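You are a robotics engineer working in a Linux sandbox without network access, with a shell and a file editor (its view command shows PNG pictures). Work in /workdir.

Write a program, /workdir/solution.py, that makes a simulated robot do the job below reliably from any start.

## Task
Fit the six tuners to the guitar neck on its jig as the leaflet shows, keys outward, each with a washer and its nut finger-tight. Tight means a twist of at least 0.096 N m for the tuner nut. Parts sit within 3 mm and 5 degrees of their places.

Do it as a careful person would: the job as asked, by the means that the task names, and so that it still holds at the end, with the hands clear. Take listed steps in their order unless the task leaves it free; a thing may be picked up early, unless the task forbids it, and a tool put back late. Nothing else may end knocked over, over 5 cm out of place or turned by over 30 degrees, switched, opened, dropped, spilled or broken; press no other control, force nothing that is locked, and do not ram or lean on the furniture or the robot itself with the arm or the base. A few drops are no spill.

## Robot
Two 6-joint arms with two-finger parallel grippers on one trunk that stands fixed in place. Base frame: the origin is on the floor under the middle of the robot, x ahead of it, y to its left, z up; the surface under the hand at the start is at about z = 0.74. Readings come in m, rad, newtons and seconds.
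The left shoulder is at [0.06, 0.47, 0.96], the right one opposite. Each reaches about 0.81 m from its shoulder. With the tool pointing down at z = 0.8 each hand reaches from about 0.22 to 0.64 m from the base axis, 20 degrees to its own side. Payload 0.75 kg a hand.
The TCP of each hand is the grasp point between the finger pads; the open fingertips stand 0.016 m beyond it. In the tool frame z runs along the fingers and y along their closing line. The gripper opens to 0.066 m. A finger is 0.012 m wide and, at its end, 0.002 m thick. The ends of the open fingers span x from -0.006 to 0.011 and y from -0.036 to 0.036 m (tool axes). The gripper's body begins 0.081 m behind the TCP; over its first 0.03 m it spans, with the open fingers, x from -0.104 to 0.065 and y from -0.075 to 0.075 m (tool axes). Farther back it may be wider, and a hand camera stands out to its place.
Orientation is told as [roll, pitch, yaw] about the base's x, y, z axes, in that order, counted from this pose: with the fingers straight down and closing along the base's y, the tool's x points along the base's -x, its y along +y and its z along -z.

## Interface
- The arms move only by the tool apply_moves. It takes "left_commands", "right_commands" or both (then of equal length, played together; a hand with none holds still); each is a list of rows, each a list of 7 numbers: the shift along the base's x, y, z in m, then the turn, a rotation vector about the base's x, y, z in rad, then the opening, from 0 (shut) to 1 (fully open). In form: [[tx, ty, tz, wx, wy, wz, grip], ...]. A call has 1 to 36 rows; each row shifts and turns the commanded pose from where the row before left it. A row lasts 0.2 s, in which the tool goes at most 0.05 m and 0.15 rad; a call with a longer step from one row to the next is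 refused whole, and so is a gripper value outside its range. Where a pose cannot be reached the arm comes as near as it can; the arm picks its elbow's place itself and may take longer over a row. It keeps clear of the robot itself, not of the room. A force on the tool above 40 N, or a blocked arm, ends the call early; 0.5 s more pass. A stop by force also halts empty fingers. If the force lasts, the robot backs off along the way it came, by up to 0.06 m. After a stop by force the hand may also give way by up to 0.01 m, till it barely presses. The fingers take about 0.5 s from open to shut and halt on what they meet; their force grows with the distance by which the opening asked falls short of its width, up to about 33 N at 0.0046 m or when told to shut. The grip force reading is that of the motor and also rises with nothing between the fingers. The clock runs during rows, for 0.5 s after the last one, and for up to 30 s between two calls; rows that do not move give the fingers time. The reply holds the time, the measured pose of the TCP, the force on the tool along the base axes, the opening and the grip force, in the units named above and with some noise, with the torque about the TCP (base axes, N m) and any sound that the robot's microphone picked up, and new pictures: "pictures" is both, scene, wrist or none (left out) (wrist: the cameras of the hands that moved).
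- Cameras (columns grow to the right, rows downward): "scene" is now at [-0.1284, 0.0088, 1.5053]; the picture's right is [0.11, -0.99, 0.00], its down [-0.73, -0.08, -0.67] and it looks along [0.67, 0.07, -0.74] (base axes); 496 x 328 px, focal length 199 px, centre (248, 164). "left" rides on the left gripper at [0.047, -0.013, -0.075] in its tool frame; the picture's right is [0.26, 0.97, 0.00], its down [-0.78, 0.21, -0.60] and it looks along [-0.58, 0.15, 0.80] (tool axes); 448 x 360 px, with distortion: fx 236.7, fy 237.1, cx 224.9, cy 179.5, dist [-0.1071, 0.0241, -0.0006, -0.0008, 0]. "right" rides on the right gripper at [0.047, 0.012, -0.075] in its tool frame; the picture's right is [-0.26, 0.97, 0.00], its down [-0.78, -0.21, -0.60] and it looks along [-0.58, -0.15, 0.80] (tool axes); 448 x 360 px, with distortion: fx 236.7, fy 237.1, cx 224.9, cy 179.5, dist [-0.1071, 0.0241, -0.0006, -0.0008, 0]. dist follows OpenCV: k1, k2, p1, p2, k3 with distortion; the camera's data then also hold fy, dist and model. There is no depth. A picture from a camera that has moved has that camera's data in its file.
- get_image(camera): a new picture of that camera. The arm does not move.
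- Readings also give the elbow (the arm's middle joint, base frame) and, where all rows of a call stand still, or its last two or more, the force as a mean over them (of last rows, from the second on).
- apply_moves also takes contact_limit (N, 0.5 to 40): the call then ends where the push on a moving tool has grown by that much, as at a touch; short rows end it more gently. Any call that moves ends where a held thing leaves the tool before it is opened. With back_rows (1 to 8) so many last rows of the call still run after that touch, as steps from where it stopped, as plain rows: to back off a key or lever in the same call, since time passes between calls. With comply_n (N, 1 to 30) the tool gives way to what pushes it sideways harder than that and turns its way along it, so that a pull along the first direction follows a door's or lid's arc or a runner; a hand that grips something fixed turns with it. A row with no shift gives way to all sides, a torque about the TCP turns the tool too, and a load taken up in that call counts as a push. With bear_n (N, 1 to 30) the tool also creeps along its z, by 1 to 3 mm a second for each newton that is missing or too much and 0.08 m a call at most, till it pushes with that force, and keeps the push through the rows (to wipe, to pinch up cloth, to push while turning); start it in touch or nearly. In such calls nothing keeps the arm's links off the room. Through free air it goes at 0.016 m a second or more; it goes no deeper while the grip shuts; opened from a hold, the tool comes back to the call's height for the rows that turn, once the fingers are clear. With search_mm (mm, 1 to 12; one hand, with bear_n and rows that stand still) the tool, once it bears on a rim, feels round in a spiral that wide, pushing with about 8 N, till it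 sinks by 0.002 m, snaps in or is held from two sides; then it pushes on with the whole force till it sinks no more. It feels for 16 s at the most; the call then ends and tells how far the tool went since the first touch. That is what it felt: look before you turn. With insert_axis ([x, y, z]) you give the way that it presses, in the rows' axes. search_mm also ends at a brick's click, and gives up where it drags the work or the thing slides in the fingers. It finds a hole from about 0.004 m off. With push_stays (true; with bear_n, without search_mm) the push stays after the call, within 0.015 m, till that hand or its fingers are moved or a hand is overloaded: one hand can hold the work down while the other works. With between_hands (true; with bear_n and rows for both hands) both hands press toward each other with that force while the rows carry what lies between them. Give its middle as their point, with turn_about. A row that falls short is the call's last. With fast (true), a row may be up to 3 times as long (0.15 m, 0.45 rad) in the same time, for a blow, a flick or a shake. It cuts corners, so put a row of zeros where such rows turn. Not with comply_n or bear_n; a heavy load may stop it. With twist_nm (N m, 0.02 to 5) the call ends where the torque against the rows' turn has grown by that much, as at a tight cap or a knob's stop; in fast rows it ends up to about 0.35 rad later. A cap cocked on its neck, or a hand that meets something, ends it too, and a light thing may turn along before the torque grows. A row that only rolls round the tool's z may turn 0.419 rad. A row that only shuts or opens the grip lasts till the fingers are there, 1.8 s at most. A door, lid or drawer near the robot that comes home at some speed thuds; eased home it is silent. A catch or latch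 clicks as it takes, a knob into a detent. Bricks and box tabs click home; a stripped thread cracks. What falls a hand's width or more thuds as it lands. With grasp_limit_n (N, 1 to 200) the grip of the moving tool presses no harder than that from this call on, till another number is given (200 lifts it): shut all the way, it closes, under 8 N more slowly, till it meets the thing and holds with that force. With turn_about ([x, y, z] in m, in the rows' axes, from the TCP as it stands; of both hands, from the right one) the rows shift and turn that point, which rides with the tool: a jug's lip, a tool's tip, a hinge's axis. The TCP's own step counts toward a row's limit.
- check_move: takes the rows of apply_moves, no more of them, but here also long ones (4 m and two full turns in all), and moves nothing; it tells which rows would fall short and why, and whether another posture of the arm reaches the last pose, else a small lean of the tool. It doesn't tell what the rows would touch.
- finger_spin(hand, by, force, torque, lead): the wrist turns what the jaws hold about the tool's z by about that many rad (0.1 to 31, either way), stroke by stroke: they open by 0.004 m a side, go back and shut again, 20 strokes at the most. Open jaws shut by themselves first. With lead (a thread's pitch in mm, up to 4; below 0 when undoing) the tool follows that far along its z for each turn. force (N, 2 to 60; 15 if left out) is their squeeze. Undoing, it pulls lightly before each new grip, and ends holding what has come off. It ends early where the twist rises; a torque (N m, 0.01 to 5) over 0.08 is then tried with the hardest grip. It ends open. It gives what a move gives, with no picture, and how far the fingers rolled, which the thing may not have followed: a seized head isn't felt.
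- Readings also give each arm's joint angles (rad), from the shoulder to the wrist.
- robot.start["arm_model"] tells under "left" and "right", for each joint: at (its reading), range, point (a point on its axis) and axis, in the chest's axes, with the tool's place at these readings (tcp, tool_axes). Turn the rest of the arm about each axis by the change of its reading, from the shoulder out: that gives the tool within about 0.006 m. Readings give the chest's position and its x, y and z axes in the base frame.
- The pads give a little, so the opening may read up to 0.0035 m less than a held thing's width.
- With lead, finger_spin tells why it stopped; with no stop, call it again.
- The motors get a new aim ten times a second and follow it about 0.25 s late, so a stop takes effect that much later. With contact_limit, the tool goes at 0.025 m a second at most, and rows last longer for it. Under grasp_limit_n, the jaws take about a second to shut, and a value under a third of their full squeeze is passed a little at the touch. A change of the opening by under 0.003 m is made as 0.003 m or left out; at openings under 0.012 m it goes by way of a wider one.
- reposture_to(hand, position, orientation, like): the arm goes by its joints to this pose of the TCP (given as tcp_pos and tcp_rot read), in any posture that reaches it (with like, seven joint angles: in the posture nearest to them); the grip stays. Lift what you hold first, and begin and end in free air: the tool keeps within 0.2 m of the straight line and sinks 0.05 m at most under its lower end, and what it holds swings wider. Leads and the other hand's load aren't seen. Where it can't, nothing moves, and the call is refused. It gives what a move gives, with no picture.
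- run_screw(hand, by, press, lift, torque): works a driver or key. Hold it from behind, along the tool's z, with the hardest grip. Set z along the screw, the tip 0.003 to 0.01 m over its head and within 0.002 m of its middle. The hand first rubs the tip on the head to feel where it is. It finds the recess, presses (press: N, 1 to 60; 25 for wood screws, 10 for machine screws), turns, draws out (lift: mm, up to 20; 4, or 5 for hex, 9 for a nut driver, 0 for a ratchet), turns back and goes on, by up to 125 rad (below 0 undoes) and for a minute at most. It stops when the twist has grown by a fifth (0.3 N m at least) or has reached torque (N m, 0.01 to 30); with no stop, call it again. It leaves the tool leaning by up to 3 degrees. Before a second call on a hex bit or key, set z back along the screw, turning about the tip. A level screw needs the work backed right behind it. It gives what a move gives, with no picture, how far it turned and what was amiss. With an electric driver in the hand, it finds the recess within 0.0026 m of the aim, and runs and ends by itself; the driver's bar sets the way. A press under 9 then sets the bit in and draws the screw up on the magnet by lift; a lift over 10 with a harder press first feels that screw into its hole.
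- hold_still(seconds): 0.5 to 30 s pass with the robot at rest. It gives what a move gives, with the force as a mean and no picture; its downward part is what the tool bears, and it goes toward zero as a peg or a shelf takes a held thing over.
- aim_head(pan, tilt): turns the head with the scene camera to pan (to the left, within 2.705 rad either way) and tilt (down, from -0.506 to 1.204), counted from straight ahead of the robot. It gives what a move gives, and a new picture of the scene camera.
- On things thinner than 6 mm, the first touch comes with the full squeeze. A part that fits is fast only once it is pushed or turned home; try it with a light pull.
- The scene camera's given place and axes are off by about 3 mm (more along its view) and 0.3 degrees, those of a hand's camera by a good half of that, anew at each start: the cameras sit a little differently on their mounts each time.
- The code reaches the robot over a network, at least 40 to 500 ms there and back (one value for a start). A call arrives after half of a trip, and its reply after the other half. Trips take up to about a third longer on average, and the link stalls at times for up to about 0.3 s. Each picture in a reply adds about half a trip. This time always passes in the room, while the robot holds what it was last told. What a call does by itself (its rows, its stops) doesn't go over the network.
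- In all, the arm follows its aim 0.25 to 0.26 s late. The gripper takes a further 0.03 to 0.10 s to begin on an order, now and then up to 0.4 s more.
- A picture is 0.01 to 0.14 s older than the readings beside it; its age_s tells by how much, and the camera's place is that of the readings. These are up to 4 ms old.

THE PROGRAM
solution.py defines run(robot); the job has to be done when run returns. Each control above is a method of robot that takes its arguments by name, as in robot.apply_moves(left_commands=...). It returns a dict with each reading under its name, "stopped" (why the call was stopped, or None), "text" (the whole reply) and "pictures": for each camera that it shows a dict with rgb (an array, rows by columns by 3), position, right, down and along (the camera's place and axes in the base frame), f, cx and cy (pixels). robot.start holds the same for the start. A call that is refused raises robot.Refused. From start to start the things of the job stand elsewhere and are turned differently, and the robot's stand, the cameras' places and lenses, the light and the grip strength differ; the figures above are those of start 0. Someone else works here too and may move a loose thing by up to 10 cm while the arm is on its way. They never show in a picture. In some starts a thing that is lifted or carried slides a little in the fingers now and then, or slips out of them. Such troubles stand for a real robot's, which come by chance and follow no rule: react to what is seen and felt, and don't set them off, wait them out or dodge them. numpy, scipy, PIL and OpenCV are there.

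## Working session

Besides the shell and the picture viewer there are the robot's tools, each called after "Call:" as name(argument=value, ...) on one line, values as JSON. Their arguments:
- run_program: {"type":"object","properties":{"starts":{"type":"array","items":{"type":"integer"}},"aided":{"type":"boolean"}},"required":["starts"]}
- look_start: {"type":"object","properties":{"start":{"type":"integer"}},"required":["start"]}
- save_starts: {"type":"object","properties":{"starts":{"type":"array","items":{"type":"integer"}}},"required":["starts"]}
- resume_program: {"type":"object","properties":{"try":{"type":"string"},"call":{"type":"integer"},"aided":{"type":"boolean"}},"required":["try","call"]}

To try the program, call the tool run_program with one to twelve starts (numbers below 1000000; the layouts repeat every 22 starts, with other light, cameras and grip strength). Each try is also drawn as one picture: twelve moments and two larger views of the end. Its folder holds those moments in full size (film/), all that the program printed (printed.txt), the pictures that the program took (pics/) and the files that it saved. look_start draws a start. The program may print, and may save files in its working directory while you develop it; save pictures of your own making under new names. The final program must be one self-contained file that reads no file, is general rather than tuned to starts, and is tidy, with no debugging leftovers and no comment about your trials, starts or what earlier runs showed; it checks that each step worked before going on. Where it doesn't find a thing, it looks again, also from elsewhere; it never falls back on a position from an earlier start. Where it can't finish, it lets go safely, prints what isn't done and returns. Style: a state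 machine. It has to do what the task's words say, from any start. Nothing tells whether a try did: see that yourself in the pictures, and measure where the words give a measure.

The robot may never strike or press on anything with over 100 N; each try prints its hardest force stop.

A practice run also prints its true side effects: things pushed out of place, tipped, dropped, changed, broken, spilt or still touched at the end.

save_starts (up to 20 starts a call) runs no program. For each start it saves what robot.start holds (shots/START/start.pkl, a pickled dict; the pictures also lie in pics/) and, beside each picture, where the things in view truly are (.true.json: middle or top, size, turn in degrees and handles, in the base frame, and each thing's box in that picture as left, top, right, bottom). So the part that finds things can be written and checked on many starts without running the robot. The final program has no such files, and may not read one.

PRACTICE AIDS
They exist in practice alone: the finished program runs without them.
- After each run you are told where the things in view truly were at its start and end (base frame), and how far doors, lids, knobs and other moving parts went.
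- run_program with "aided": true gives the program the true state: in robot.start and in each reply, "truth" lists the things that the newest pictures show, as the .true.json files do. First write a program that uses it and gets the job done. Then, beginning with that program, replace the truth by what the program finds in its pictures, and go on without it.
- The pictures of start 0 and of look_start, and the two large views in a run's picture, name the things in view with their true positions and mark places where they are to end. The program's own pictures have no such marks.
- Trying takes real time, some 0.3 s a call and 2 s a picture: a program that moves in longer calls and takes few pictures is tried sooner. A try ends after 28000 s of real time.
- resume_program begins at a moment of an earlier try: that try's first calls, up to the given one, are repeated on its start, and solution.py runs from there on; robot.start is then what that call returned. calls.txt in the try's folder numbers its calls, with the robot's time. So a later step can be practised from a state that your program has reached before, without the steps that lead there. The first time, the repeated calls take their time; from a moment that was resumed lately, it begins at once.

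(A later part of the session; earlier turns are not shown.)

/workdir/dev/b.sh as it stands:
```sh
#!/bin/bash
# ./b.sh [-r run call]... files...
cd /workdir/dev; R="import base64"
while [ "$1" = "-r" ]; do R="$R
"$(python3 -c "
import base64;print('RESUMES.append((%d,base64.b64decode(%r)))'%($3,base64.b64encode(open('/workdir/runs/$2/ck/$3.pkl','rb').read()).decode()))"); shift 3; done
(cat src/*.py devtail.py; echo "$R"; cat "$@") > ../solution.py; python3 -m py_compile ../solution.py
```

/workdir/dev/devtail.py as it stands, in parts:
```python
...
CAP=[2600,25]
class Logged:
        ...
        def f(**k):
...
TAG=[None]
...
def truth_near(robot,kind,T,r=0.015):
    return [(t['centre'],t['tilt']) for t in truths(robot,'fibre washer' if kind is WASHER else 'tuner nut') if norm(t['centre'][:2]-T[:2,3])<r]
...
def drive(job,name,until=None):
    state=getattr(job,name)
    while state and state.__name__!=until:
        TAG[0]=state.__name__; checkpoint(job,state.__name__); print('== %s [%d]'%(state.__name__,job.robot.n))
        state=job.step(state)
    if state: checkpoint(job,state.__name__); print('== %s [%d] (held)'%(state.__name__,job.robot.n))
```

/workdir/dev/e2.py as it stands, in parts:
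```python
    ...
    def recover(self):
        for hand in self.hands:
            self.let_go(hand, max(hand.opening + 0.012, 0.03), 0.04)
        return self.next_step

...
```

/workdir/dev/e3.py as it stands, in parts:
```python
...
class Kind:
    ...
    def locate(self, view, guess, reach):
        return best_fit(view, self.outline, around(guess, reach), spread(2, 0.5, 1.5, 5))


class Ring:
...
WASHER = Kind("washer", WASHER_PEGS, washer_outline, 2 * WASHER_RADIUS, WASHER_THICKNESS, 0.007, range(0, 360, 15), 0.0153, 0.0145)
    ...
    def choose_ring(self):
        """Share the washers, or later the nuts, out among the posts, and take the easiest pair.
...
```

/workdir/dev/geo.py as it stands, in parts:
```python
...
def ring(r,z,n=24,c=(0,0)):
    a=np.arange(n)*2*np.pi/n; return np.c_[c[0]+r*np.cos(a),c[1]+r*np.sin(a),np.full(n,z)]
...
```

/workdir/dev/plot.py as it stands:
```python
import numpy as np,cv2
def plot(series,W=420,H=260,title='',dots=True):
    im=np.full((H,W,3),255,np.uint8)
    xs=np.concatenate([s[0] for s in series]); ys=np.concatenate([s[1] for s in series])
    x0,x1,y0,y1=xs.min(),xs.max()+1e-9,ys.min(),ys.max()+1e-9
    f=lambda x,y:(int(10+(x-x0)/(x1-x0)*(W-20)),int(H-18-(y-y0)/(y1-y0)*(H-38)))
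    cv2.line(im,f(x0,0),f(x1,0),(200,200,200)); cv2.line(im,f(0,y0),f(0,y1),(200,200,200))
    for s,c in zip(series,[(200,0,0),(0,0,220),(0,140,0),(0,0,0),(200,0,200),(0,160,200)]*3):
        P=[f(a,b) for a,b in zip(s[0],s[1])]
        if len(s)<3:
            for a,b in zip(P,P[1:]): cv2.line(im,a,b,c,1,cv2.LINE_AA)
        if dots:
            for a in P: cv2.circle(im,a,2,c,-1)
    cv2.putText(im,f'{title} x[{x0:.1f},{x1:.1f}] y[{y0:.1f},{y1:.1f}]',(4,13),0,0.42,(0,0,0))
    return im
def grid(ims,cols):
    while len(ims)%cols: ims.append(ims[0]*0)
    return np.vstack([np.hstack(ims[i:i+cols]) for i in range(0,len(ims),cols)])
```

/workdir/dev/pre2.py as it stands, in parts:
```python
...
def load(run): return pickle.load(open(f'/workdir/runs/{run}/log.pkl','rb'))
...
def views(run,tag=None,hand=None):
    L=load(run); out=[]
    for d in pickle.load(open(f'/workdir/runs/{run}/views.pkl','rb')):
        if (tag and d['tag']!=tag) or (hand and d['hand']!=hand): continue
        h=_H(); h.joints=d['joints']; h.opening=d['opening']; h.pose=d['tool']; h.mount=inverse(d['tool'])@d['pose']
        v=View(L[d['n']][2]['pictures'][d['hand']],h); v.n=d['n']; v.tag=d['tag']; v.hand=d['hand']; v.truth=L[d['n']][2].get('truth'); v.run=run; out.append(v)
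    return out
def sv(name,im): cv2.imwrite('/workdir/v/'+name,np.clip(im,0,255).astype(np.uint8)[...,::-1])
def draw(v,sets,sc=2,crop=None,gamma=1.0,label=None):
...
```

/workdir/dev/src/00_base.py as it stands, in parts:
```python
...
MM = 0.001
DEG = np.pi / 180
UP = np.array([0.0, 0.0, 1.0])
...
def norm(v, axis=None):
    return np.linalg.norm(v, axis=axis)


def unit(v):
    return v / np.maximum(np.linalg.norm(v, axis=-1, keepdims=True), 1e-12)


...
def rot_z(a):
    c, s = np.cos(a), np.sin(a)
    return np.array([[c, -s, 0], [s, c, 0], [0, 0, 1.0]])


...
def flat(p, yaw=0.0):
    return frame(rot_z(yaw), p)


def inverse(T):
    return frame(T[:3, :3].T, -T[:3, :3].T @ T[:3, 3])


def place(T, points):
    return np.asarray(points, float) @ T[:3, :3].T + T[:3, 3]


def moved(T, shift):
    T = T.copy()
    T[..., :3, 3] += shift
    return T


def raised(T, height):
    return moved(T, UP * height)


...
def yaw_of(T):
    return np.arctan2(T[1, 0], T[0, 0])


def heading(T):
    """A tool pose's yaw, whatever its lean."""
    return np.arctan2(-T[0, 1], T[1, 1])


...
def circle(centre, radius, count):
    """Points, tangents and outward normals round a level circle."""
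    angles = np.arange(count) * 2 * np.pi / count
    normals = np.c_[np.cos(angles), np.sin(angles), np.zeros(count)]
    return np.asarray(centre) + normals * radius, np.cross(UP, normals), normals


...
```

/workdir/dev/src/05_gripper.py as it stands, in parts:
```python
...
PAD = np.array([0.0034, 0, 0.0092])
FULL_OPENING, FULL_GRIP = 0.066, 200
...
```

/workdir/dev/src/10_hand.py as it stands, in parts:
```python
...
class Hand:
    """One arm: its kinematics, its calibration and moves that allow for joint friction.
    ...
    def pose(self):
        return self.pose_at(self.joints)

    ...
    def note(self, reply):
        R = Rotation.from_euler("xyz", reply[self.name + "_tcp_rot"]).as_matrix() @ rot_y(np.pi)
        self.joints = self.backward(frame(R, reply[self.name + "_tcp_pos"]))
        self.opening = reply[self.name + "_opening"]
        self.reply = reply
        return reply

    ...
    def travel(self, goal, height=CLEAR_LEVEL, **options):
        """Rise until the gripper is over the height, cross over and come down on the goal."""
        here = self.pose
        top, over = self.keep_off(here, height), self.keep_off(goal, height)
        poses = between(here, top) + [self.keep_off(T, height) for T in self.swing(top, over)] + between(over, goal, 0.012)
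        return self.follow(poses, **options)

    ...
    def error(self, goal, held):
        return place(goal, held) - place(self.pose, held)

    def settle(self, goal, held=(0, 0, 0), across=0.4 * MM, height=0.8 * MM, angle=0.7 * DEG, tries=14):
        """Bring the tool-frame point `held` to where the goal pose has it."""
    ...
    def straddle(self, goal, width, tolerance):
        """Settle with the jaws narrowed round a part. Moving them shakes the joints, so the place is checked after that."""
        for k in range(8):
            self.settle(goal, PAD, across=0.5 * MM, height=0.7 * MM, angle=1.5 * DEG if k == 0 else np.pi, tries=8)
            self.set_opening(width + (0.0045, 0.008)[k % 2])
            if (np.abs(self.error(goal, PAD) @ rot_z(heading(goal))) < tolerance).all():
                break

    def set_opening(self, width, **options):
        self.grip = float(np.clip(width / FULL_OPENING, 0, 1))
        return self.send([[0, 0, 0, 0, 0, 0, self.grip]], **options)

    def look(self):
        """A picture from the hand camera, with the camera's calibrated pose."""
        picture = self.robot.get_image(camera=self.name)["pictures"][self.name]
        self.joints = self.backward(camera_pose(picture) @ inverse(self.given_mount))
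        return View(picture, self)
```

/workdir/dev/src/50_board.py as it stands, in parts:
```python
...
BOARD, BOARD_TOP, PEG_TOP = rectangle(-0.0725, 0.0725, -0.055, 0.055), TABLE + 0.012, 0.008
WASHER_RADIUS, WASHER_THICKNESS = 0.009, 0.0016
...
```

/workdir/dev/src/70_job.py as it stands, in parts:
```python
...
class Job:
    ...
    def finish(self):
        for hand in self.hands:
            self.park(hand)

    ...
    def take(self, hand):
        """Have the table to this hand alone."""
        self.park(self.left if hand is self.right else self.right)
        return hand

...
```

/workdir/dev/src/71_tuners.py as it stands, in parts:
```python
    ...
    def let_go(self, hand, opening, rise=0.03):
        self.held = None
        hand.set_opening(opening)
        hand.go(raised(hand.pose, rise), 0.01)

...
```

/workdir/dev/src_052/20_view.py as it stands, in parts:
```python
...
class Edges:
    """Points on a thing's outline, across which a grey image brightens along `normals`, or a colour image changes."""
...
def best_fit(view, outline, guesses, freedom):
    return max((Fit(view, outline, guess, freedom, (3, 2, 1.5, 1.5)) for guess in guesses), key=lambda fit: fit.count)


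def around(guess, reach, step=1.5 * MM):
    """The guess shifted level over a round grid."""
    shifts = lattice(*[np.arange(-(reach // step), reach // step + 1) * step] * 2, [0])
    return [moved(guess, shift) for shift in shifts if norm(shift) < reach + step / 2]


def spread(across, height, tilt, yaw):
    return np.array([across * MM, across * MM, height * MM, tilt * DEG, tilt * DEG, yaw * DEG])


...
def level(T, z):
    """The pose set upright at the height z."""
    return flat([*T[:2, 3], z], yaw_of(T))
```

View /workdir/v/a.png

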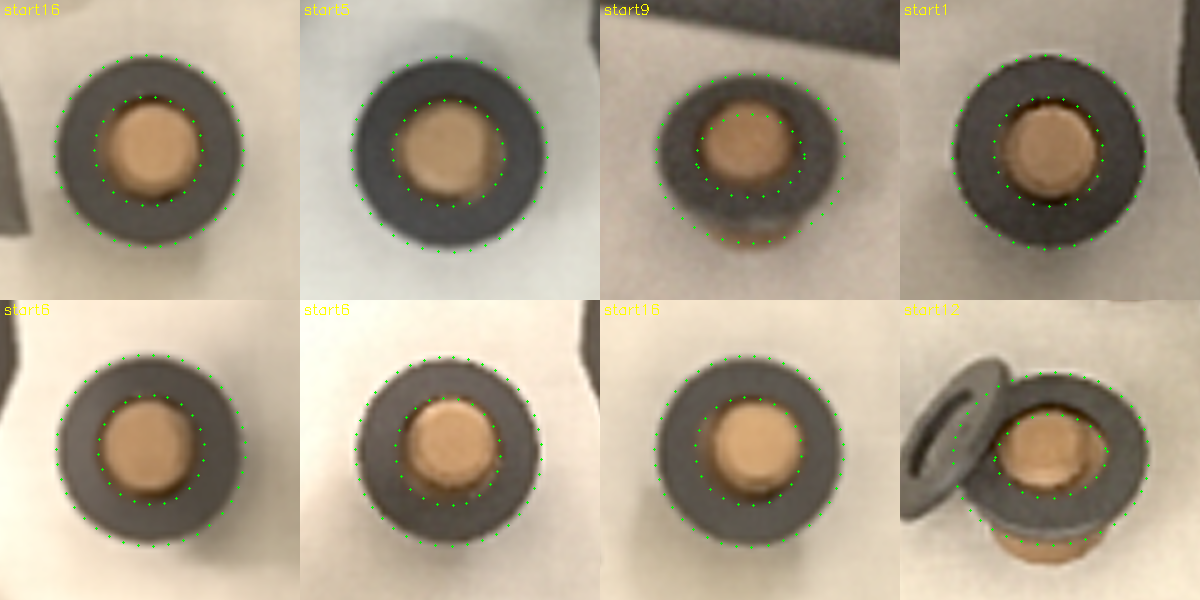

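```bash
cd /workdir/dev; cat > x3e.py <<'E'
from pre2 import *
PIN_RADIUS,PIN_TOP=0.004,0.0014
def pin_outline(view,T):
    points,tangents,normals=circle(UP*PIN_TOP,PIN_RADIUS,28)
    far=(unit((place(inverse(T),view.eye))) @ normals.T)<0.25
    return [Edges(view.red,points[far],tangents[far],-normals[far],12)]
rows=[];ims=[]
for d in sorted(glob.glob('/workdir/runs/054*')):
    run=d.split('/')[-1]; L=load(run)
    V=views(run,'pick')
    for v in V:
        h=v.hand
        i=next((i for i in range(v.n,min(v.n+60,len(L))) if L[i][0]=='apply_moves' and L[i][1].get('grasp_limit_n')==10),None)
        if i is None or abs(L[i][1][h+'_commands'][0][6]*66-14.5)>0.1 or any(v.n<w.n<i for w in V): continue
        g=flat([*place(v.tool,PAD)[:2],BOARD_TOP+PEG_TOP+WASHER_THICKNESS]); g=moved(g,0)
        fit=WASHER.locate(v,g,6.1*MM); w=level(fit.pose,g[2,3])
        pin=best_fit(v,pin_outline,around(w,1.6*MM),spread(1,0.1,0.1,0.1))
        job=pickle.load(open(d+'/ck/%d.pkl'%max(int(f.split('/')[-1][:-4]) for f in glob.glob(d+'/ck/*.pkl')),'rb'))
        H=Hand.__new__(Hand); vars(H).update({k:x for k,x in job[1][h].items()}); H.name=h
        def pad(j): H.note(L[j][2]); return place(H.pose,PAD)
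        A=rot_z(heading(v.tool)); t=[t for t in L[i][2]['truth'] if t['name']=='fibre washer' and norm(t['centre'][:2]-w[:2,3])<0.015]
        rows.append((t[0]['tilt'] if t else -1,run[9:],i,'share %.2f'%pin.share,'w-pin',((w-pin.pose)[:3,3]@A*1e3)[:2],'before',((pad(i-1)-pin.pose[:3,3])@A*1e3)[:2],'after',((pad(i)-pin.pose[:3,3])@A*1e3)[:2]))
        ims.append(draw(v,[place(pin.pose,pin_outline(v,pin.pose)[0].points)],4,(pin.pose[:3,3],17),0.7,run[9:]))
for r in sorted(rows,key=lambda r:r[0]): print(*r)
ims+=[ims[0]*0]*(-len(ims)%10); sv('a.png',np.vstack([np.hstack(ims[k:k+10]) for k in range(0,len(ims),10)]))
E
python3 x3e.py
```

```text
0 0 370 share 0.79 w-pin [0.17 0.84] before [0.11 1.04] after [-1.39  0.77]
0 0 395 share 0.82 w-pin [0.14 0.51] before [0.66 0.56] after [0.96 0.57]
0 0 479 share 0.96 w-pin [-0.65  0.53] before [-0.18  0.53] after [-1.65 -0.35]
0 1 359 share 0.75 w-pin [-0.33  0.76] before [-0.08  0.37] after [ 0.34 -0.14]
0 12 358 share 0.75 w-pin [0.22 0.58] before [0.13 0.99] after [0.14 2.13]
0 12 437 share 0.72 w-pin [ 0.93 -0.6 ] before [ 2.23 -0.34] after [ 2.64 -0.43]
0 16 331 share 0.86 w-pin [-0.47  0.22] before [ 0.95 -0.16] after [ 1.14 -0.49]
0 16 435 share 1.00 w-pin [1.12 0.23] before [0.65 0.62] after [ 0.63 -0.1 ]
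0 3 504 share 0.78 w-pin [-0.96 -0.68] before [ 5.89 -2.44] after [7.04 1.14]
0 5 251 share 0.90 w-pin [ 0.3  -0.46] before [ 0.46 -0.94] after [-0.33 -1.3 ]
0 5 310 share 0.90 w-pin [ 0.08 -0.44] before [0.43 0.06] after [2.3  0.11]
0 6 425 share 1.00 w-pin [0.41 0.41] before [0.14 0.2 ] after [ 0.27 -0.38]
0 9 437 share 1.00 w-pin [ 0.47 -0.33] before [ 0.33 -0.6 ] after [ 0.13 -0.88]
0 9 474 share 0.70 w-pin [ 0.42 -1.13] before [ 0.69 -1.38] after [ 0.62 -1.26]
1 1 390 share 0.94 w-pin [ 0.16 -0.06] before [0.51 0.03] after [0.03 0.06]
1 12 486 share 1.00 w-pin [-0.02 -0.15] before [-0.87 -0.18] after [-1.58  1.45]
1 16 286 share 1.00 w-pin [0.36 0.1 ] before [0.4  0.36] after [0.18 0.42]
1 3 524 share 0.68 w-pin [-1.08  0.06] before [ 5.8  -1.67] after [7.55 0.31]
1 5 209 share 1.00 w-pin [ 0.24 -0.07] before [0.54 0.16] after [ 0.9 -0. ]
1 6 476 share 0.89 w-pin [ 0.33 -1.08] before [ 0.34 -1.61] after [-0.2 -1.3]
1 6 513 share 1.00 w-pin [0.02 0.09] before [-1.03  0.1 ] after [-1.76  0.41]
1 9 324 share 0.95 w-pin [ 0.51 -0.57] before [ 1.05 -0.53] after [ 1.17 -0.72]
1 9 401 share 0.89 w-pin [ 0.54 -0.36] before [ 1.86 -0.64] after [ 2.05 -0.71]
2 0 332 share 1.00 w-pin [0.66 0.6 ] before [1.42 0.88] after [1.98 1.41]
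2 1 300 share 1.00 w-pin [ 0.21 -0.29] before [ 0.43 -0.63] after [ 0.34 -0.74]
2 3 448 share 0.96 w-pin [ 0.07 -0.05] before [-0.05 -0.18] after [-1.17 -0.72]
2 3 466 share 0.89 w-pin [ 1.12 -0.18] before [ 0.81 -0.39] after [-0.36 -0.31]
3 0 428 share 0.83 w-pin [ 1.06 -0.93] before [ 1.36 -0.5 ] after [ 1.54 -0.36]
3 1 408 share 1.00 w-pin [ 0.68 -0.24] before [ 0.67 -0.13] after [1.64 0.17]
3 12 393 share 1.00 w-pin [ 0.38 -0.32] before [ 1.02 -0.79] after [ 0.68 -0.23]
3 3 349 share 1.00 w-pin [ 0.02 -0.15] before [ 0.01 -0.58] after [ 0.23 -0.54]
3 5 231 share 0.89 w-pin [ 0.52 -0.54] before [ 0.67 -0.31] after [ 0.39 -0.36]
3 5 293 share 0.85 w-pin [ 0.43 -0.38] before [ 0.15 -0.35] after [-0.52 -0.42]
4 12 291 share 1.00 w-pin [ 0.41 -0.01] before [0.44 0.44] after [0.48 0.22]
4 9 368 share 0.90 w-pin [ 0.5  -0.25] before [ 0.94 -0.5 ] after [ 0.48 -0.75]
5 12 333 share 1.00 w-pin [-0.23  0.38] before [-0.7   0.16] after [-1.67 -0.07]
7 16 389 share 1.00 w-pin [ 0.51 -0.85] before [ 1.06 -0.46] after [-0.09  0.24]
7 3 373 share 1.00 w-pin [0.21 0.58] before [-0.33  0.22] after [-0.05  0.66]
7 6 344 share 0.82 w-pin [-0.36 -0.47] before [-0.52 -0.44] after [-1.21  0.53]
9 1 434 share 1.00 w-pin [0.33 0.05] before [ 0.48 -0.29] after [-0.14  0.29]
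12 16 414 share 0.86 w-pin [-0.14  0.58] before [-1.13  0.1 ] after [-1.38  0.68]
14 5 179 share 0.82 w-pin [ 0.22 -0.19] before [-0.14 -0.08] after [ 0.15 -0.55]
16 16 363 share 0.86 w-pin [-0.05  0.42] before [1.32 0.01] after [1.32 0.01]
16 6 407 share 1.00 w-pin [-0.48  0.01] before [-0.23  0.42] after [0.87 2.11]
16 6 557 share 1.00 w-pin [-0.65  0.16] before [-0.36  0.62] after [-0.2   1.66]
17 0 514 share 0.88 w-pin [-1.13 -1.33] before [ 0.69 -0.9 ] after [0.74 0.01]
20 9 311 share 0.94 w-pin [ 0.06 -0.22] before [-1.57 -0.43] after [-1.7  -0.74]
33 1 345 share 0.93 w-pin [ 0.26 -0.1 ] before [ 0.2  -0.11] after [1.79 0.93]
```

View /workdir/v/a.png

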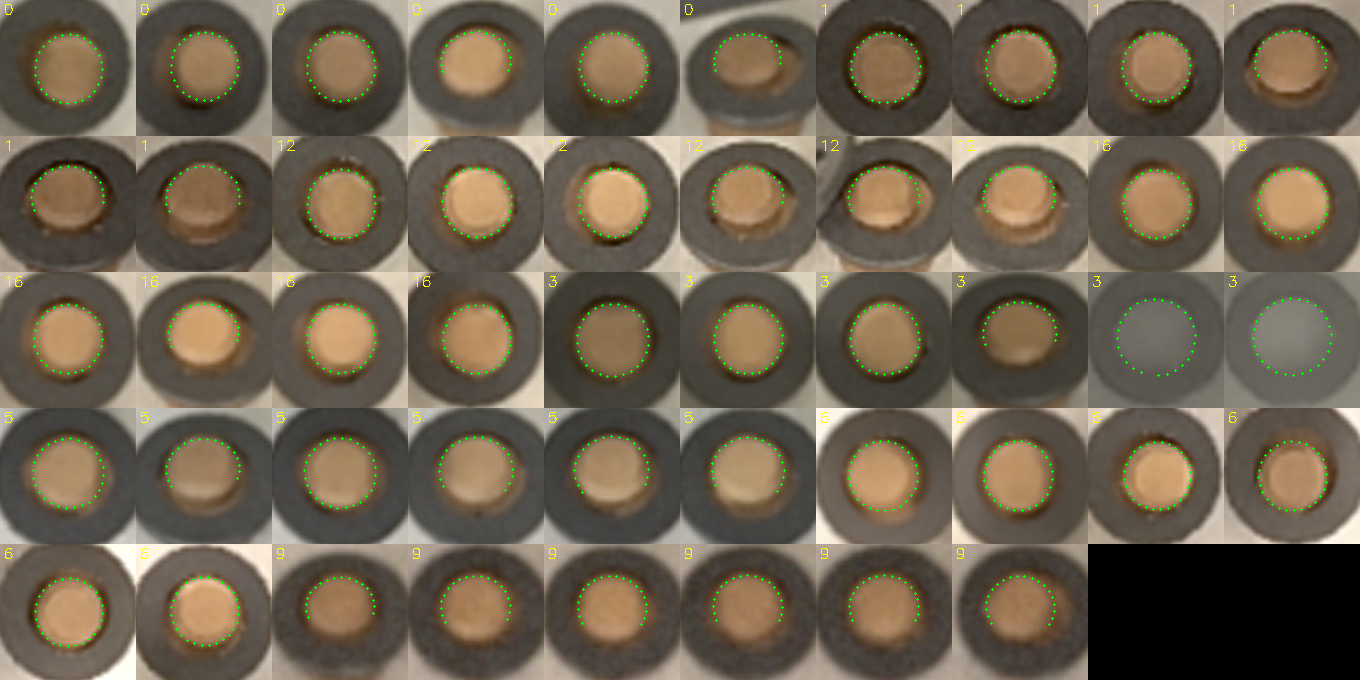

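```bash
cd /workdir/dev; cat > x4.py <<'E'
CAP[0]=900
PIN_RADIUS,PIN_TOP=0.004,0.0014
def pin_outline(view,T):
    points,tangents,normals=circle(UP*PIN_TOP,PIN_RADIUS,28)
    far=(unit((place(inverse(T),view.eye))) @ normals.T)<0.25
    return [Edges(view.red,points[far],tangents[far],-normals[far],12)]
@dev
def run(job,name):
    drive(job,name,'choose_tuner')
    room,robot=job.room,job.robot; rng=np.random.default_rng(int(room.plate[0,3]*1e5)); room.neck_place=room.neck
    REC=[]
    for k in range(6):
        room.washers=[s for s in range(6) if s!=k%6]
        try:
            job.choose_ring(); ring,hand,kind=job.ring,job.take(job.hand),WASHER; room.rings.remove(ring)
            hand.grip=kind.opening/FULL_OPENING; hand.travel(raised(ring.pose@job.grip,0.018)); TAG[0]='near'
            v=hand.look(); w=level(kind.locate(v,ring.pose,4.6*MM).pose,ring.pose[2,3])
            pin=flat(best_fit(v,pin_outline,around(w,1.6*MM),spread(1,0.1,0.1,0.1)).pose[:3,3],yaw_of(ring.pose))
            hand.settle(raised(pin@job.grip,0.014),PAD,across=1.5*MM,height=4*MM,angle=1.5*DEG,tries=4)
            variants=rng.permutation(4)
            for j,var in enumerate(variants):
                force,up=(10,3)[var%2],(0,0.0035)[var//2]
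                goal=raised(pin@job.grip,up)
                hand.straddle(goal,kind.width,np.array([1.8,0.5,1.5])*MM)
                TAG[0]='before'; v=hand.look(); n0=v.n
                t0=truth_near(robot,kind,pin); e0=hand.error(goal,PAD)@rot_z(heading(goal))*1e3
                hand.set_opening(kind.shut,grasp_limit_n=force)
                TAG[0]='after'; v=hand.look(); t1=truth_near(robot,kind,pin)
                print('CLOSE',k,j,'F',force,'up',up*1e3,'lean',round(job.lean/DEG),n0,v.n,e0,hand.error(goal,PAD)@rot_z(heading(goal))*1e3,'op %.1f'%(hand.opening*1e3),t0,t1)
                REC.append(dict(k=k,j=j,force=force,up=up,lean=job.lean,n0=n0,n1=v.n,pin=pin,goal=goal,t0=t0,t1=t1))
                hand.set_opening(0.026); TAG[0]='opened'; v=hand.look(); t=truth_near(robot,kind,pin)
                if not t or t[0][1]>3: print('STUCK',t); break
                pin=flat(best_fit(v,pin_outline,around(pin,3.1*MM),spread(1,0.1,0.1,0.1)).pose[:3,3],yaw_of(ring.pose))
            job.let_go(hand,0.03,0.03)
        except (Trouble,ValueError) as e:
            print('!! TROUBLE',e,robot.n); job.recover()
        pickle.dump(REC,open('rec.pkl','wb'))
    job.finish()
E
./b.sh x4.py
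```

```text
(no output)
```

Call:
run_program(starts=[0,1,5,6,9,16,7,10], aided=true)

```text
start 0: the program ran to its end; ended at 561 s after 559 calls; force stops 0; side effects: none; picture: runs/055_start0/film.png
truly, at the start (base frame, m): guitar neck middle [0.379, 0.163, 0.754], turned -88.0 degrees; tuner middle [0.489, -0.468, 0.762], turned -85.0 degrees; tuner middle [0.569, -0.462, 0.762], turned 33.0 degrees; fibre washer middle [0.616, -0.27, 0.761], turned -91.0 degrees; tuner middle [0.502, -0.208, 0.762], turned -17.0 degrees; fibre washer middle [0.65, -0.271, 0.761], turned -91.0 degrees; tuner middle [0.483, -0.285, 0.762], turned 69.0 degrees; fibre washer middle [0.581, -0.303, 0.761], turned -91.0 degrees; tuner middle [0.4, -0.276, 0.762], turned 143.0 degrees; fibre washer middle [0.615, -0.304, 0.761], turned -91.0 degrees; tuner middle [0.72, -0.256, 0.762], turned 58.0 degrees; fibre washer middle [0.649, -0.305, 0.761], turned -91.0 degrees; tuner nut middle [0.58, -0.337, 0.763], turned -91.0 degrees; tuner nut middle [0.614, -0.338, 0.763], turned -91.0 degrees; tuner nut middle [0.648, -0.339, 0.763], turned -91.0 degrees; tuner nut middle [0.579, -0.371, 0.763], turned -91.0 degrees
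truly, at the end (base frame, m): guitar neck middle [0.379, 0.163, 0.754], turned -88.0 degrees; tuner middle [0.489, -0.468, 0.762], turned -85.0 degrees; tuner middle [0.569, -0.462, 0.762], turned 33.0 degrees; tuner middle [0.502, -0.208, 0.762], turned -17.0 degrees; tuner middle [0.483, -0.285, 0.762], turned 69.0 degrees; tuner middle [0.4, -0.276, 0.762], turned 143.0 degrees; peg board middle [0.615, -0.313, 0.752], turned -91.0 degrees

start 1: the program ran to its end; ended at 590 s after 461 calls; force stops 0; side effects: none; picture: runs/055_start1/film.png
truly, at the start (base frame, m): guitar neck middle [0.348, 0.151, 0.754], turned -93.0 degrees; tuner middle [0.695, -0.251, 0.762], turned 125.0 degrees; fibre washer middle [0.533, -0.182, 0.761], turned -91.0 degrees; tuner middle [0.307, -0.289, 0.762], turned 9.0 degrees; fibre washer middle [0.567, -0.183, 0.761], turned -91.0 degrees; tuner middle [0.409, -0.438, 0.762], turned 70.0 degrees; fibre washer middle [0.601, -0.184, 0.761], turned -91.0 degrees; tuner middle [0.365, -0.317, 0.762], turned 168.0 degrees; fibre washer middle [0.532, -0.216, 0.761], turned -91.0 degrees; tuner middle [0.434, -0.366, 0.762], turned -119.0 degrees; fibre washer middle [0.566, -0.217, 0.761], turned -91.0 degrees; tuner middle [0.588, -0.389, 0.762], turned 11.0 degrees; fibre washer middle [0.6, -0.218, 0.761], turned -91.0 degrees; tuner nut middle [0.531, -0.25, 0.763], turned -91.0 degrees; tuner nut middle [0.565, -0.251, 0.763], turned -91.0 degrees; tuner nut middle [0.599, -0.252, 0.763], turned -91.0 degrees
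truly, at the end (base frame, m): guitar neck middle [0.348, 0.151, 0.754], turned -93.0 degrees; tuner middle [0.695, -0.251, 0.762], turned 125.0 degrees; tuner middle [0.307, -0.289, 0.762], turned 9.0 degrees; tuner middle [0.409, -0.438, 0.762], turned 70.0 degrees; tuner middle [0.365, -0.317, 0.762], turned 168.0 degrees; tuner middle [0.434, -0.366, 0.762], turned -119.0 degrees; tuner middle [0.588, -0.389, 0.762], turned 11.0 degrees; peg board middle [0.566, -0.238, 0.752], turned -92.0 degrees

start 5: the program ran to its end; ended at 401 s after 383 calls; force stops 0; side effects: none; picture: runs/055_start5/film.png
truly, at the start (base frame, m): guitar neck middle [0.292, 0.199, 0.754], turned -93.0 degrees; tuner middle [0.687, -0.204, 0.762], turned 50.0 degrees; fibre washer middle [0.483, -0.224, 0.761], turned -98.0 degrees; tuner middle [0.566, -0.026, 0.762], turned 162.0 degrees; fibre washer middle [0.517, -0.229, 0.761], turned -98.0 degrees; tuner middle [0.478, -0.448, 0.762], turned -65.0 degrees; fibre washer middle [0.55, -0.234, 0.761], turned -98.0 degrees; tuner middle [0.416, -0.462, 0.762], turned 158.0 degrees; fibre washer middle [0.478, -0.258, 0.761], turned -98.0 degrees; tuner middle [0.266, -0.191, 0.762], turned -96.0 degrees; fibre washer middle [0.512, -0.263, 0.761], turned -98.0 degrees; tuner middle [0.266, -0.324, 0.762], turned 155.0 degrees; fibre washer middle [0.546, -0.268, 0.761], turned -98.0 degrees; tuner nut middle [0.473, -0.292, 0.763], turned -98.0 degrees; tuner nut middle [0.507, -0.296, 0.763], turned -98.0 degrees; tuner nut middle [0.541, -0.301, 0.763], turned -98.0 degrees
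truly, at the end (base frame, m): guitar neck middle [0.292, 0.199, 0.754], turned -93.0 degrees; tuner middle [0.687, -0.204, 0.762], turned 50.0 degrees; fibre washer middle [0.481, -0.229, 0.759], turned -73.0 degrees; tuner middle [0.566, -0.026, 0.762], turned 162.0 degrees; fibre washer middle [0.517, -0.23, 0.761], turned -99.0 degrees; tuner middle [0.478, -0.448, 0.762], turned -65.0 degrees; fibre washer middle [0.549, -0.235, 0.761], turned -91.0 degrees; tuner middle [0.416, -0.462, 0.762], turned 158.0 degrees; fibre washer middle [0.478, -0.258, 0.761], turned -96.0 degrees; tuner middle [0.266, -0.191, 0.762], turned -96.0 degrees; fibre washer middle [0.51, -0.262, 0.761], turned -76.0 degrees; tuner middle [0.266, -0.324, 0.762], turned 155.0 degrees; fibre washer middle [0.545, -0.267, 0.761], turned -98.0 degrees; tuner nut middle [0.473, -0.291, 0.763], turned -98.0 degrees; tuner nut middle [0.506, -0.296, 0.763], turned -98.0 degrees; tuner nut middle [0.54, -0.301, 0.763], turned -98.0 degrees

start 6: the program ran to its end; ended at 528 s after 434 calls; force stops 0; side effects: none; picture: runs/055_start6/film.png
truly, at the start (base frame, m): guitar neck middle [0.235, 0.383, 0.754], turned -90.0 degrees; fibre washer middle [0.455, -0.08, 0.761], turned -88.0 degrees; tuner middle [0.277, 0.006, 0.762], turned -173.0 degrees; fibre washer middle [0.489, -0.079, 0.761], turned -88.0 degrees; tuner middle [0.23, -0.174, 0.762], turned -79.0 degrees; fibre washer middle [0.523, -0.078, 0.761], turned -88.0 degrees; tuner middle [0.216, -0.278, 0.762], turned -74.0 degrees; fibre washer middle [0.456, -0.114, 0.761], turned -88.0 degrees; tuner middle [0.227, -0.095, 0.762], turned -86.0 degrees; fibre washer middle [0.49, -0.113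, 0.761], turned -88.0 degrees; tuner middle [0.603, -0.084, 0.762], turned -3.0 degrees; fibre washer middle [0.524, -0.112, 0.761], turned -88.0 degrees; tuner nut middle [0.457, -0.148, 0.763], turned -88.0 degrees; tuner nut middle [0.491, -0.147, 0.763], turned -88.0 degrees; tuner nut middle [0.525, -0.145, 0.763], turned -88.0 degrees; tuner nut middle [0.459, -0.182, 0.763], turned -88.0 degrees
truly, at the end (base frame, m): guitar neck middle [0.235, 0.383, 0.754], turned -90.0 degrees; fibre washer middle [0.458, -0.081, 0.761], turned -97.0 degrees; tuner middle [0.277, 0.006, 0.762], turned -173.0 degrees; fibre washer middle [0.492, -0.08, 0.761], turned -92.0 degrees; tuner middle [0.23, -0.174, 0.762], turned -79.0 degrees; fibre washer middle [0.526, -0.08, 0.761], turned -89.0 degrees; tuner middle [0.216, -0.278, 0.762], turned -74.0 degrees; fibre washer middle [0.458, -0.115, 0.761], turned -111.0 degrees; tuner middle [0.227, -0.095, 0.762], turned -86.0 degrees; fibre washer middle [0.492, -0.113, 0.761], turned -87.0 degrees; tuner middle [0.603, -0.084, 0.762], turned -3.0 degrees; fibre washer middle [0.53, -0.115, 0.76], turned -85.0 degrees; tuner nut middle [0.459, -0.149, 0.763], turned -89.0 degrees; tuner nut middle [0.493, -0.148, 0.763], turned -89.0 degrees; tuner nut middle [0.527, -0.147, 0.763], turned -89.0 degrees; tuner nut middle [0.46, -0.182, 0.763], turned -89.0 degrees

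start 9: the program ran to its end; ended at 461 s after 452 calls; force stops 0; side effects: none; picture: runs/055_start9/film.png
truly, at the start (base frame, m): guitar neck middle [0.304, 0.206, 0.754], turned -92.0 degrees; tuner middle [0.328, -0.352, 0.762], turned -112.0 degrees; fibre washer middle [0.543, -0.282, 0.761], turned -101.0 degrees; tuner middle [0.604, -0.479, 0.762], turned -106.0 degrees; fibre washer middle [0.577, -0.288, 0.761], turned -101.0 degrees; tuner middle [0.293, -0.224, 0.762], turned -79.0 degrees; fibre washer middle [0.61, -0.295, 0.761], turned -101.0 degrees; tuner middle [0.564, 0.029, 0.762], turned 19.0 degrees; fibre washer middle [0.537, -0.315, 0.761], turned -101.0 degrees; tuner middle [0.587, -0.088, 0.762], turned 60.0 degrees; fibre washer middle [0.57, -0.321, 0.761], turned -101.0 degrees; tuner middle [0.395, -0.41, 0.762], turned -143.0 degrees; fibre washer middle [0.604, -0.328, 0.761], turned -101.0 degrees; tuner nut middle [0.53, -0.348, 0.763], turned -101.0 degrees; tuner nut middle [0.564, -0.355, 0.763], turned -101.0 degrees; tuner nut middle [0.597, -0.361, 0.763], turned -101.0 degrees
truly, at the end (base frame, m): guitar neck middle [0.304, 0.206, 0.754], turned -92.0 degrees; tuner middle [0.328, -0.352, 0.762], turned -112.0 degrees; tuner middle [0.604, -0.479, 0.762], turned -106.0 degrees; tuner middle [0.293, -0.224, 0.762], turned -79.0 degrees; tuner middle [0.564, 0.029, 0.762], turned 19.0 degrees; tuner middle [0.587, -0.088, 0.762], turned 60.0 degrees; tuner middle [0.395, -0.41, 0.762], turned -143.0 degrees; peg board middle [0.568, -0.339, 0.752], turned -101.0 degrees; tail block middle [0.408, 0.845, 0.76], turned 0.0 degrees; short brace middle [0.358, 0.888, 0.745], turned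 0.0 degrees

start 16: the program ran to its end; ended at 562 s after 534 calls; force stops 0; side effects: none; picture: runs/055_start16/film.png
truly, at the start (base frame, m): guitar neck middle [0.346, 0.233, 0.754], turned -94.0 degrees; tuner middle [0.617, 0.016, 0.762], turned 4.0 degrees; fibre washer middle [0.587, -0.229, 0.761], turned -102.0 degrees; tuner middle [0.443, -0.303, 0.762], turned -16.0 degrees; fibre washer middle [0.62, -0.236, 0.761], turned -102.0 degrees; tuner middle [0.392, -0.331, 0.762], turned 8.0 degrees; fibre washer middle [0.653, -0.243, 0.761], turned -102.0 degrees; tuner middle [0.364, -0.169, 0.762], turned -151.0 degrees; fibre washer middle [0.58, -0.262, 0.761], turned -102.0 degrees; tuner middle [0.424, -0.244, 0.762], turned -73.0 degrees; fibre washer middle [0.613, -0.269, 0.761], turned -102.0 degrees; tuner middle [0.609, -0.101, 0.762], turned -40.0 degrees; fibre washer middle [0.646, -0.276, 0.761], turned -102.0 degrees; tuner nut middle [0.573, -0.295, 0.763], turned -102.0 degrees; tuner nut middle [0.606, -0.302, 0.763], turned -102.0 degrees; tuner nut middle [0.64, -0.309, 0.763], turned -102.0 degrees
truly, at the end (base frame, m): guitar neck middle [0.346, 0.233, 0.754], turned -94.0 degrees; tuner middle [0.617, 0.016, 0.762], turned 4.0 degrees; tuner middle [0.443, -0.303, 0.762], turned -16.0 degrees; tuner middle [0.392, -0.331, 0.762], turned 8.0 degrees; tuner middle [0.364, -0.169, 0.762], turned -151.0 degrees; tuner middle [0.424, -0.244, 0.762], turned -73.0 degrees; tuner middle [0.609, -0.101, 0.762], turned -40.0 degrees; peg board middle [0.61, -0.284, 0.752], turned -101.0 degrees

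start 7: the program ran to its end; ended at 440 s after 387 calls; force stops 0; side effects: none; picture: runs/055_start7/film.png
truly, at the start (base frame, m): guitar neck middle [0.248, 0.327, 0.754], turned -87.0 degrees; tuner middle [0.549, -0.098, 0.762], turned -51.0 degrees; fibre washer middle [0.427, -0.203, 0.761], turned -97.0 degrees; tuner middle [0.401, -0.385, 0.762], turned 83.0 degrees; fibre washer middle [0.461, -0.207, 0.761], turned -97.0 degrees; tuner middle [0.337, -0.317, 0.762], turned -59.0 degrees; fibre washer middle [0.495, -0.211, 0.761], turned -97.0 degrees; tuner middle [0.335, -0.176, 0.762], turned 41.0 degrees; fibre washer middle [0.423, -0.237, 0.761], turned -97.0 degrees; tuner middle [0.64, -0.169, 0.762], turned 9.0 degrees; fibre washer middle [0.457, -0.241, 0.761], turned -97.0 degrees; tuner middle [0.282, -0.406, 0.762], turned -30.0 degrees; tuner nut middle [0.419, -0.271, 0.763], turned -97.0 degrees; tuner nut middle [0.453, -0.275, 0.763], turned -97.0 degrees; tuner nut middle [0.487, -0.278, 0.763], turned -97.0 degrees; tuner nut middle [0.415, -0.304, 0.763], turned -97.0 degrees
truly, at the end (base frame, m): guitar neck middle [0.248, 0.327, 0.754], turned -87.0 degrees; tuner middle [0.549, -0.098, 0.762], turned -51.0 degrees; fibre washer middle [0.425, -0.203, 0.761], turned -96.0 degrees; tuner middle [0.401, -0.385, 0.762], turned 83.0 degrees; fibre washer middle [0.459, -0.207, 0.761], turned -95.0 degrees; tuner middle [0.337, -0.317, 0.762], turned -59.0 degrees; tuner middle [0.335, -0.176, 0.762], turned 41.0 degrees; fibre washer middle [0.422, -0.236, 0.761], turned -95.0 degrees; tuner middle [0.64, -0.169, 0.762], turned 9.0 degrees; fibre washer middle [0.455, -0.241, 0.761], turned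 -73.0 degrees; tuner middle [0.282, -0.406, 0.762], turned -30.0 degrees; tuner nut middle [0.419, -0.271, 0.763], turned -96.0 degrees; tuner nut middle [0.452, -0.275, 0.763], turned -96.0 degrees; tuner nut middle [0.415, -0.305, 0.763], turned -96.0 degrees; tuner nut middle [0.449, -0.309, 0.763], turned -96.0 degrees; peg board middle [0.454, -0.258, 0.752], turned -96.0 degrees

start 10: the program ran to its end; ended at 540 s after 524 calls; force stops 0; side effects: none; picture: runs/055_start10/film.png
truly, at the start (base frame, m): guitar neck middle [0.227, 0.4, 0.754], turned -87.0 degrees; tuner middle [0.496, 0.077, 0.762], turned -12.0 degrees; fibre washer middle [0.501, -0.086, 0.761], turned -63.0 degrees; tuner middle [0.246, -0.141, 0.762], turned 138.0 degrees; fibre washer middle [0.531, -0.071, 0.761], turned -63.0 degrees; tuner middle [0.354, -0.146, 0.762], turned -164.0 degrees; fibre washer middle [0.562, -0.056, 0.761], turned -63.0 degrees; tuner middle [0.354, -0.214, 0.762], turned 136.0 degrees; fibre washer middle [0.516, -0.117, 0.761], turned -63.0 degrees; tuner middle [0.242, -0.216, 0.762], turned -148.0 degrees; fibre washer middle [0.546, -0.102, 0.761], turned -63.0 degrees; tuner middle [0.39, -0.052, 0.762], turned -136.0 degrees; fibre washer middle [0.577, -0.086, 0.761], turned -63.0 degrees; tuner nut middle [0.531, -0.147, 0.763], turned -63.0 degrees; tuner nut middle [0.562, -0.132, 0.763], turned -63.0 degrees; tuner nut middle [0.592, -0.117, 0.763], turned -63.0 degrees
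truly, at the end (base frame, m): guitar neck middle [0.227, 0.4, 0.754], turned -87.0 degrees; tuner middle [0.496, 0.077, 0.762], turned -12.0 degrees; fibre washer middle [0.496, -0.094, 0.761], turned -71.0 degrees; tuner middle [0.246, -0.141, 0.762], turned 138.0 degrees; fibre washer middle [0.526, -0.077, 0.761], turned -72.0 degrees; tuner middle [0.354, -0.146, 0.762], turned -164.0 degrees; fibre washer middle [0.557, -0.061, 0.761], turned -53.0 degrees; tuner middle [0.354, -0.214, 0.762], turned 136.0 degrees; fibre washer middle [0.514, -0.124, 0.761], turned -68.0 degrees; tuner middle [0.242, -0.216, 0.762], turned -148.0 degrees; fibre washer middle [0.542, -0.107, 0.761], turned -72.0 degrees; tuner middle [0.39, -0.052, 0.762], turned -136.0 degrees; tuner nut middle [0.53, -0.153, 0.763], turned -61.0 degrees; tuner nut middle [0.56, -0.136, 0.763], turned -61.0 degrees; tuner nut middle [0.576, -0.166, 0.763], turned -61.0 degrees; tuner nut middle [0.606, -0.15, 0.763], turned -61.0 degrees
```

```bash
cd /workdir/dev; cat > x4a.py <<'E'
from pre2 import *
R=[]
for d in sorted(glob.glob('/workdir/runs/055*')):
    for r in pickle.load(open(d+'/rec.pkl','rb')):
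        r['run']=d.split('/')[-1]; r['tilt']=r['t1'][0][1] if r['t1'] else -1; R.append(r)
if __name__=='__main__':
  for f in (10,3):
    for up in (0,0.0035):
        for first in (1,0):
            print('F',f,'up',up,'first' if first else 'later',sorted(r['tilt'] for r in R if r['force']==f and r['up']==up and (r['j']==0)==first))
E
python3 x4a.py; grep -h "STUCK\|TROUBLE\|Trace" ../runs/055*/out.txt | cut -c1-100
```

```text
F 10 up 0 first [0, 0, 0, 1, 1, 1, 2, 4, 5, 8, 9, 13]
F 10 up 0 later [0, 0, 0, 0, 0, 0, 0, 1, 1, 1, 1, 1, 1, 1, 1, 2, 2, 2, 2, 2, 3, 3, 4, 5, 6, 7, 7, 7, 9, 9, 9, 9, 10, 10, 16]
F 10 up 0.0035 first [0, 0, 1, 1, 2, 3, 3, 4, 5, 7, 8, 16, 20, 63]
F 10 up 0.0035 later [0, 0, 0, 0, 0, 0, 1, 1, 1, 1, 1, 1, 1, 1, 2, 2, 3, 3, 4, 4, 5, 5, 5, 5, 5, 6, 6, 8, 9, 9, 9, 10, 13, 18]
F 3 up 0 first [0, 1, 1, 2, 3, 3, 3, 4, 8, 9]
F 3 up 0 later [0, 0, 0, 0, 0, 0, 0, 0, 1, 1, 1, 1, 1, 1, 2, 2, 2, 2, 3, 3, 4, 4, 4, 4, 5, 5, 5, 6, 6, 7, 8, 9, 11, 15, 15, 15]
F 3 up 0.0035 first [0, 0, 0, 2, 2, 2, 4, 5, 7, 8, 9, 10]
F 3 up 0.0035 later [0, 0, 0, 0, 0, 0, 0, 0, 0, 0, 0, 1, 1, 1, 1, 1, 2, 2, 3, 4, 4, 5, 5, 5, 5, 6, 6, 6, 7, 9, 9, 11, 11, 11, 12]
STUCK []
STUCK [([0.53, -0.115, 0.76], 58)]
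```

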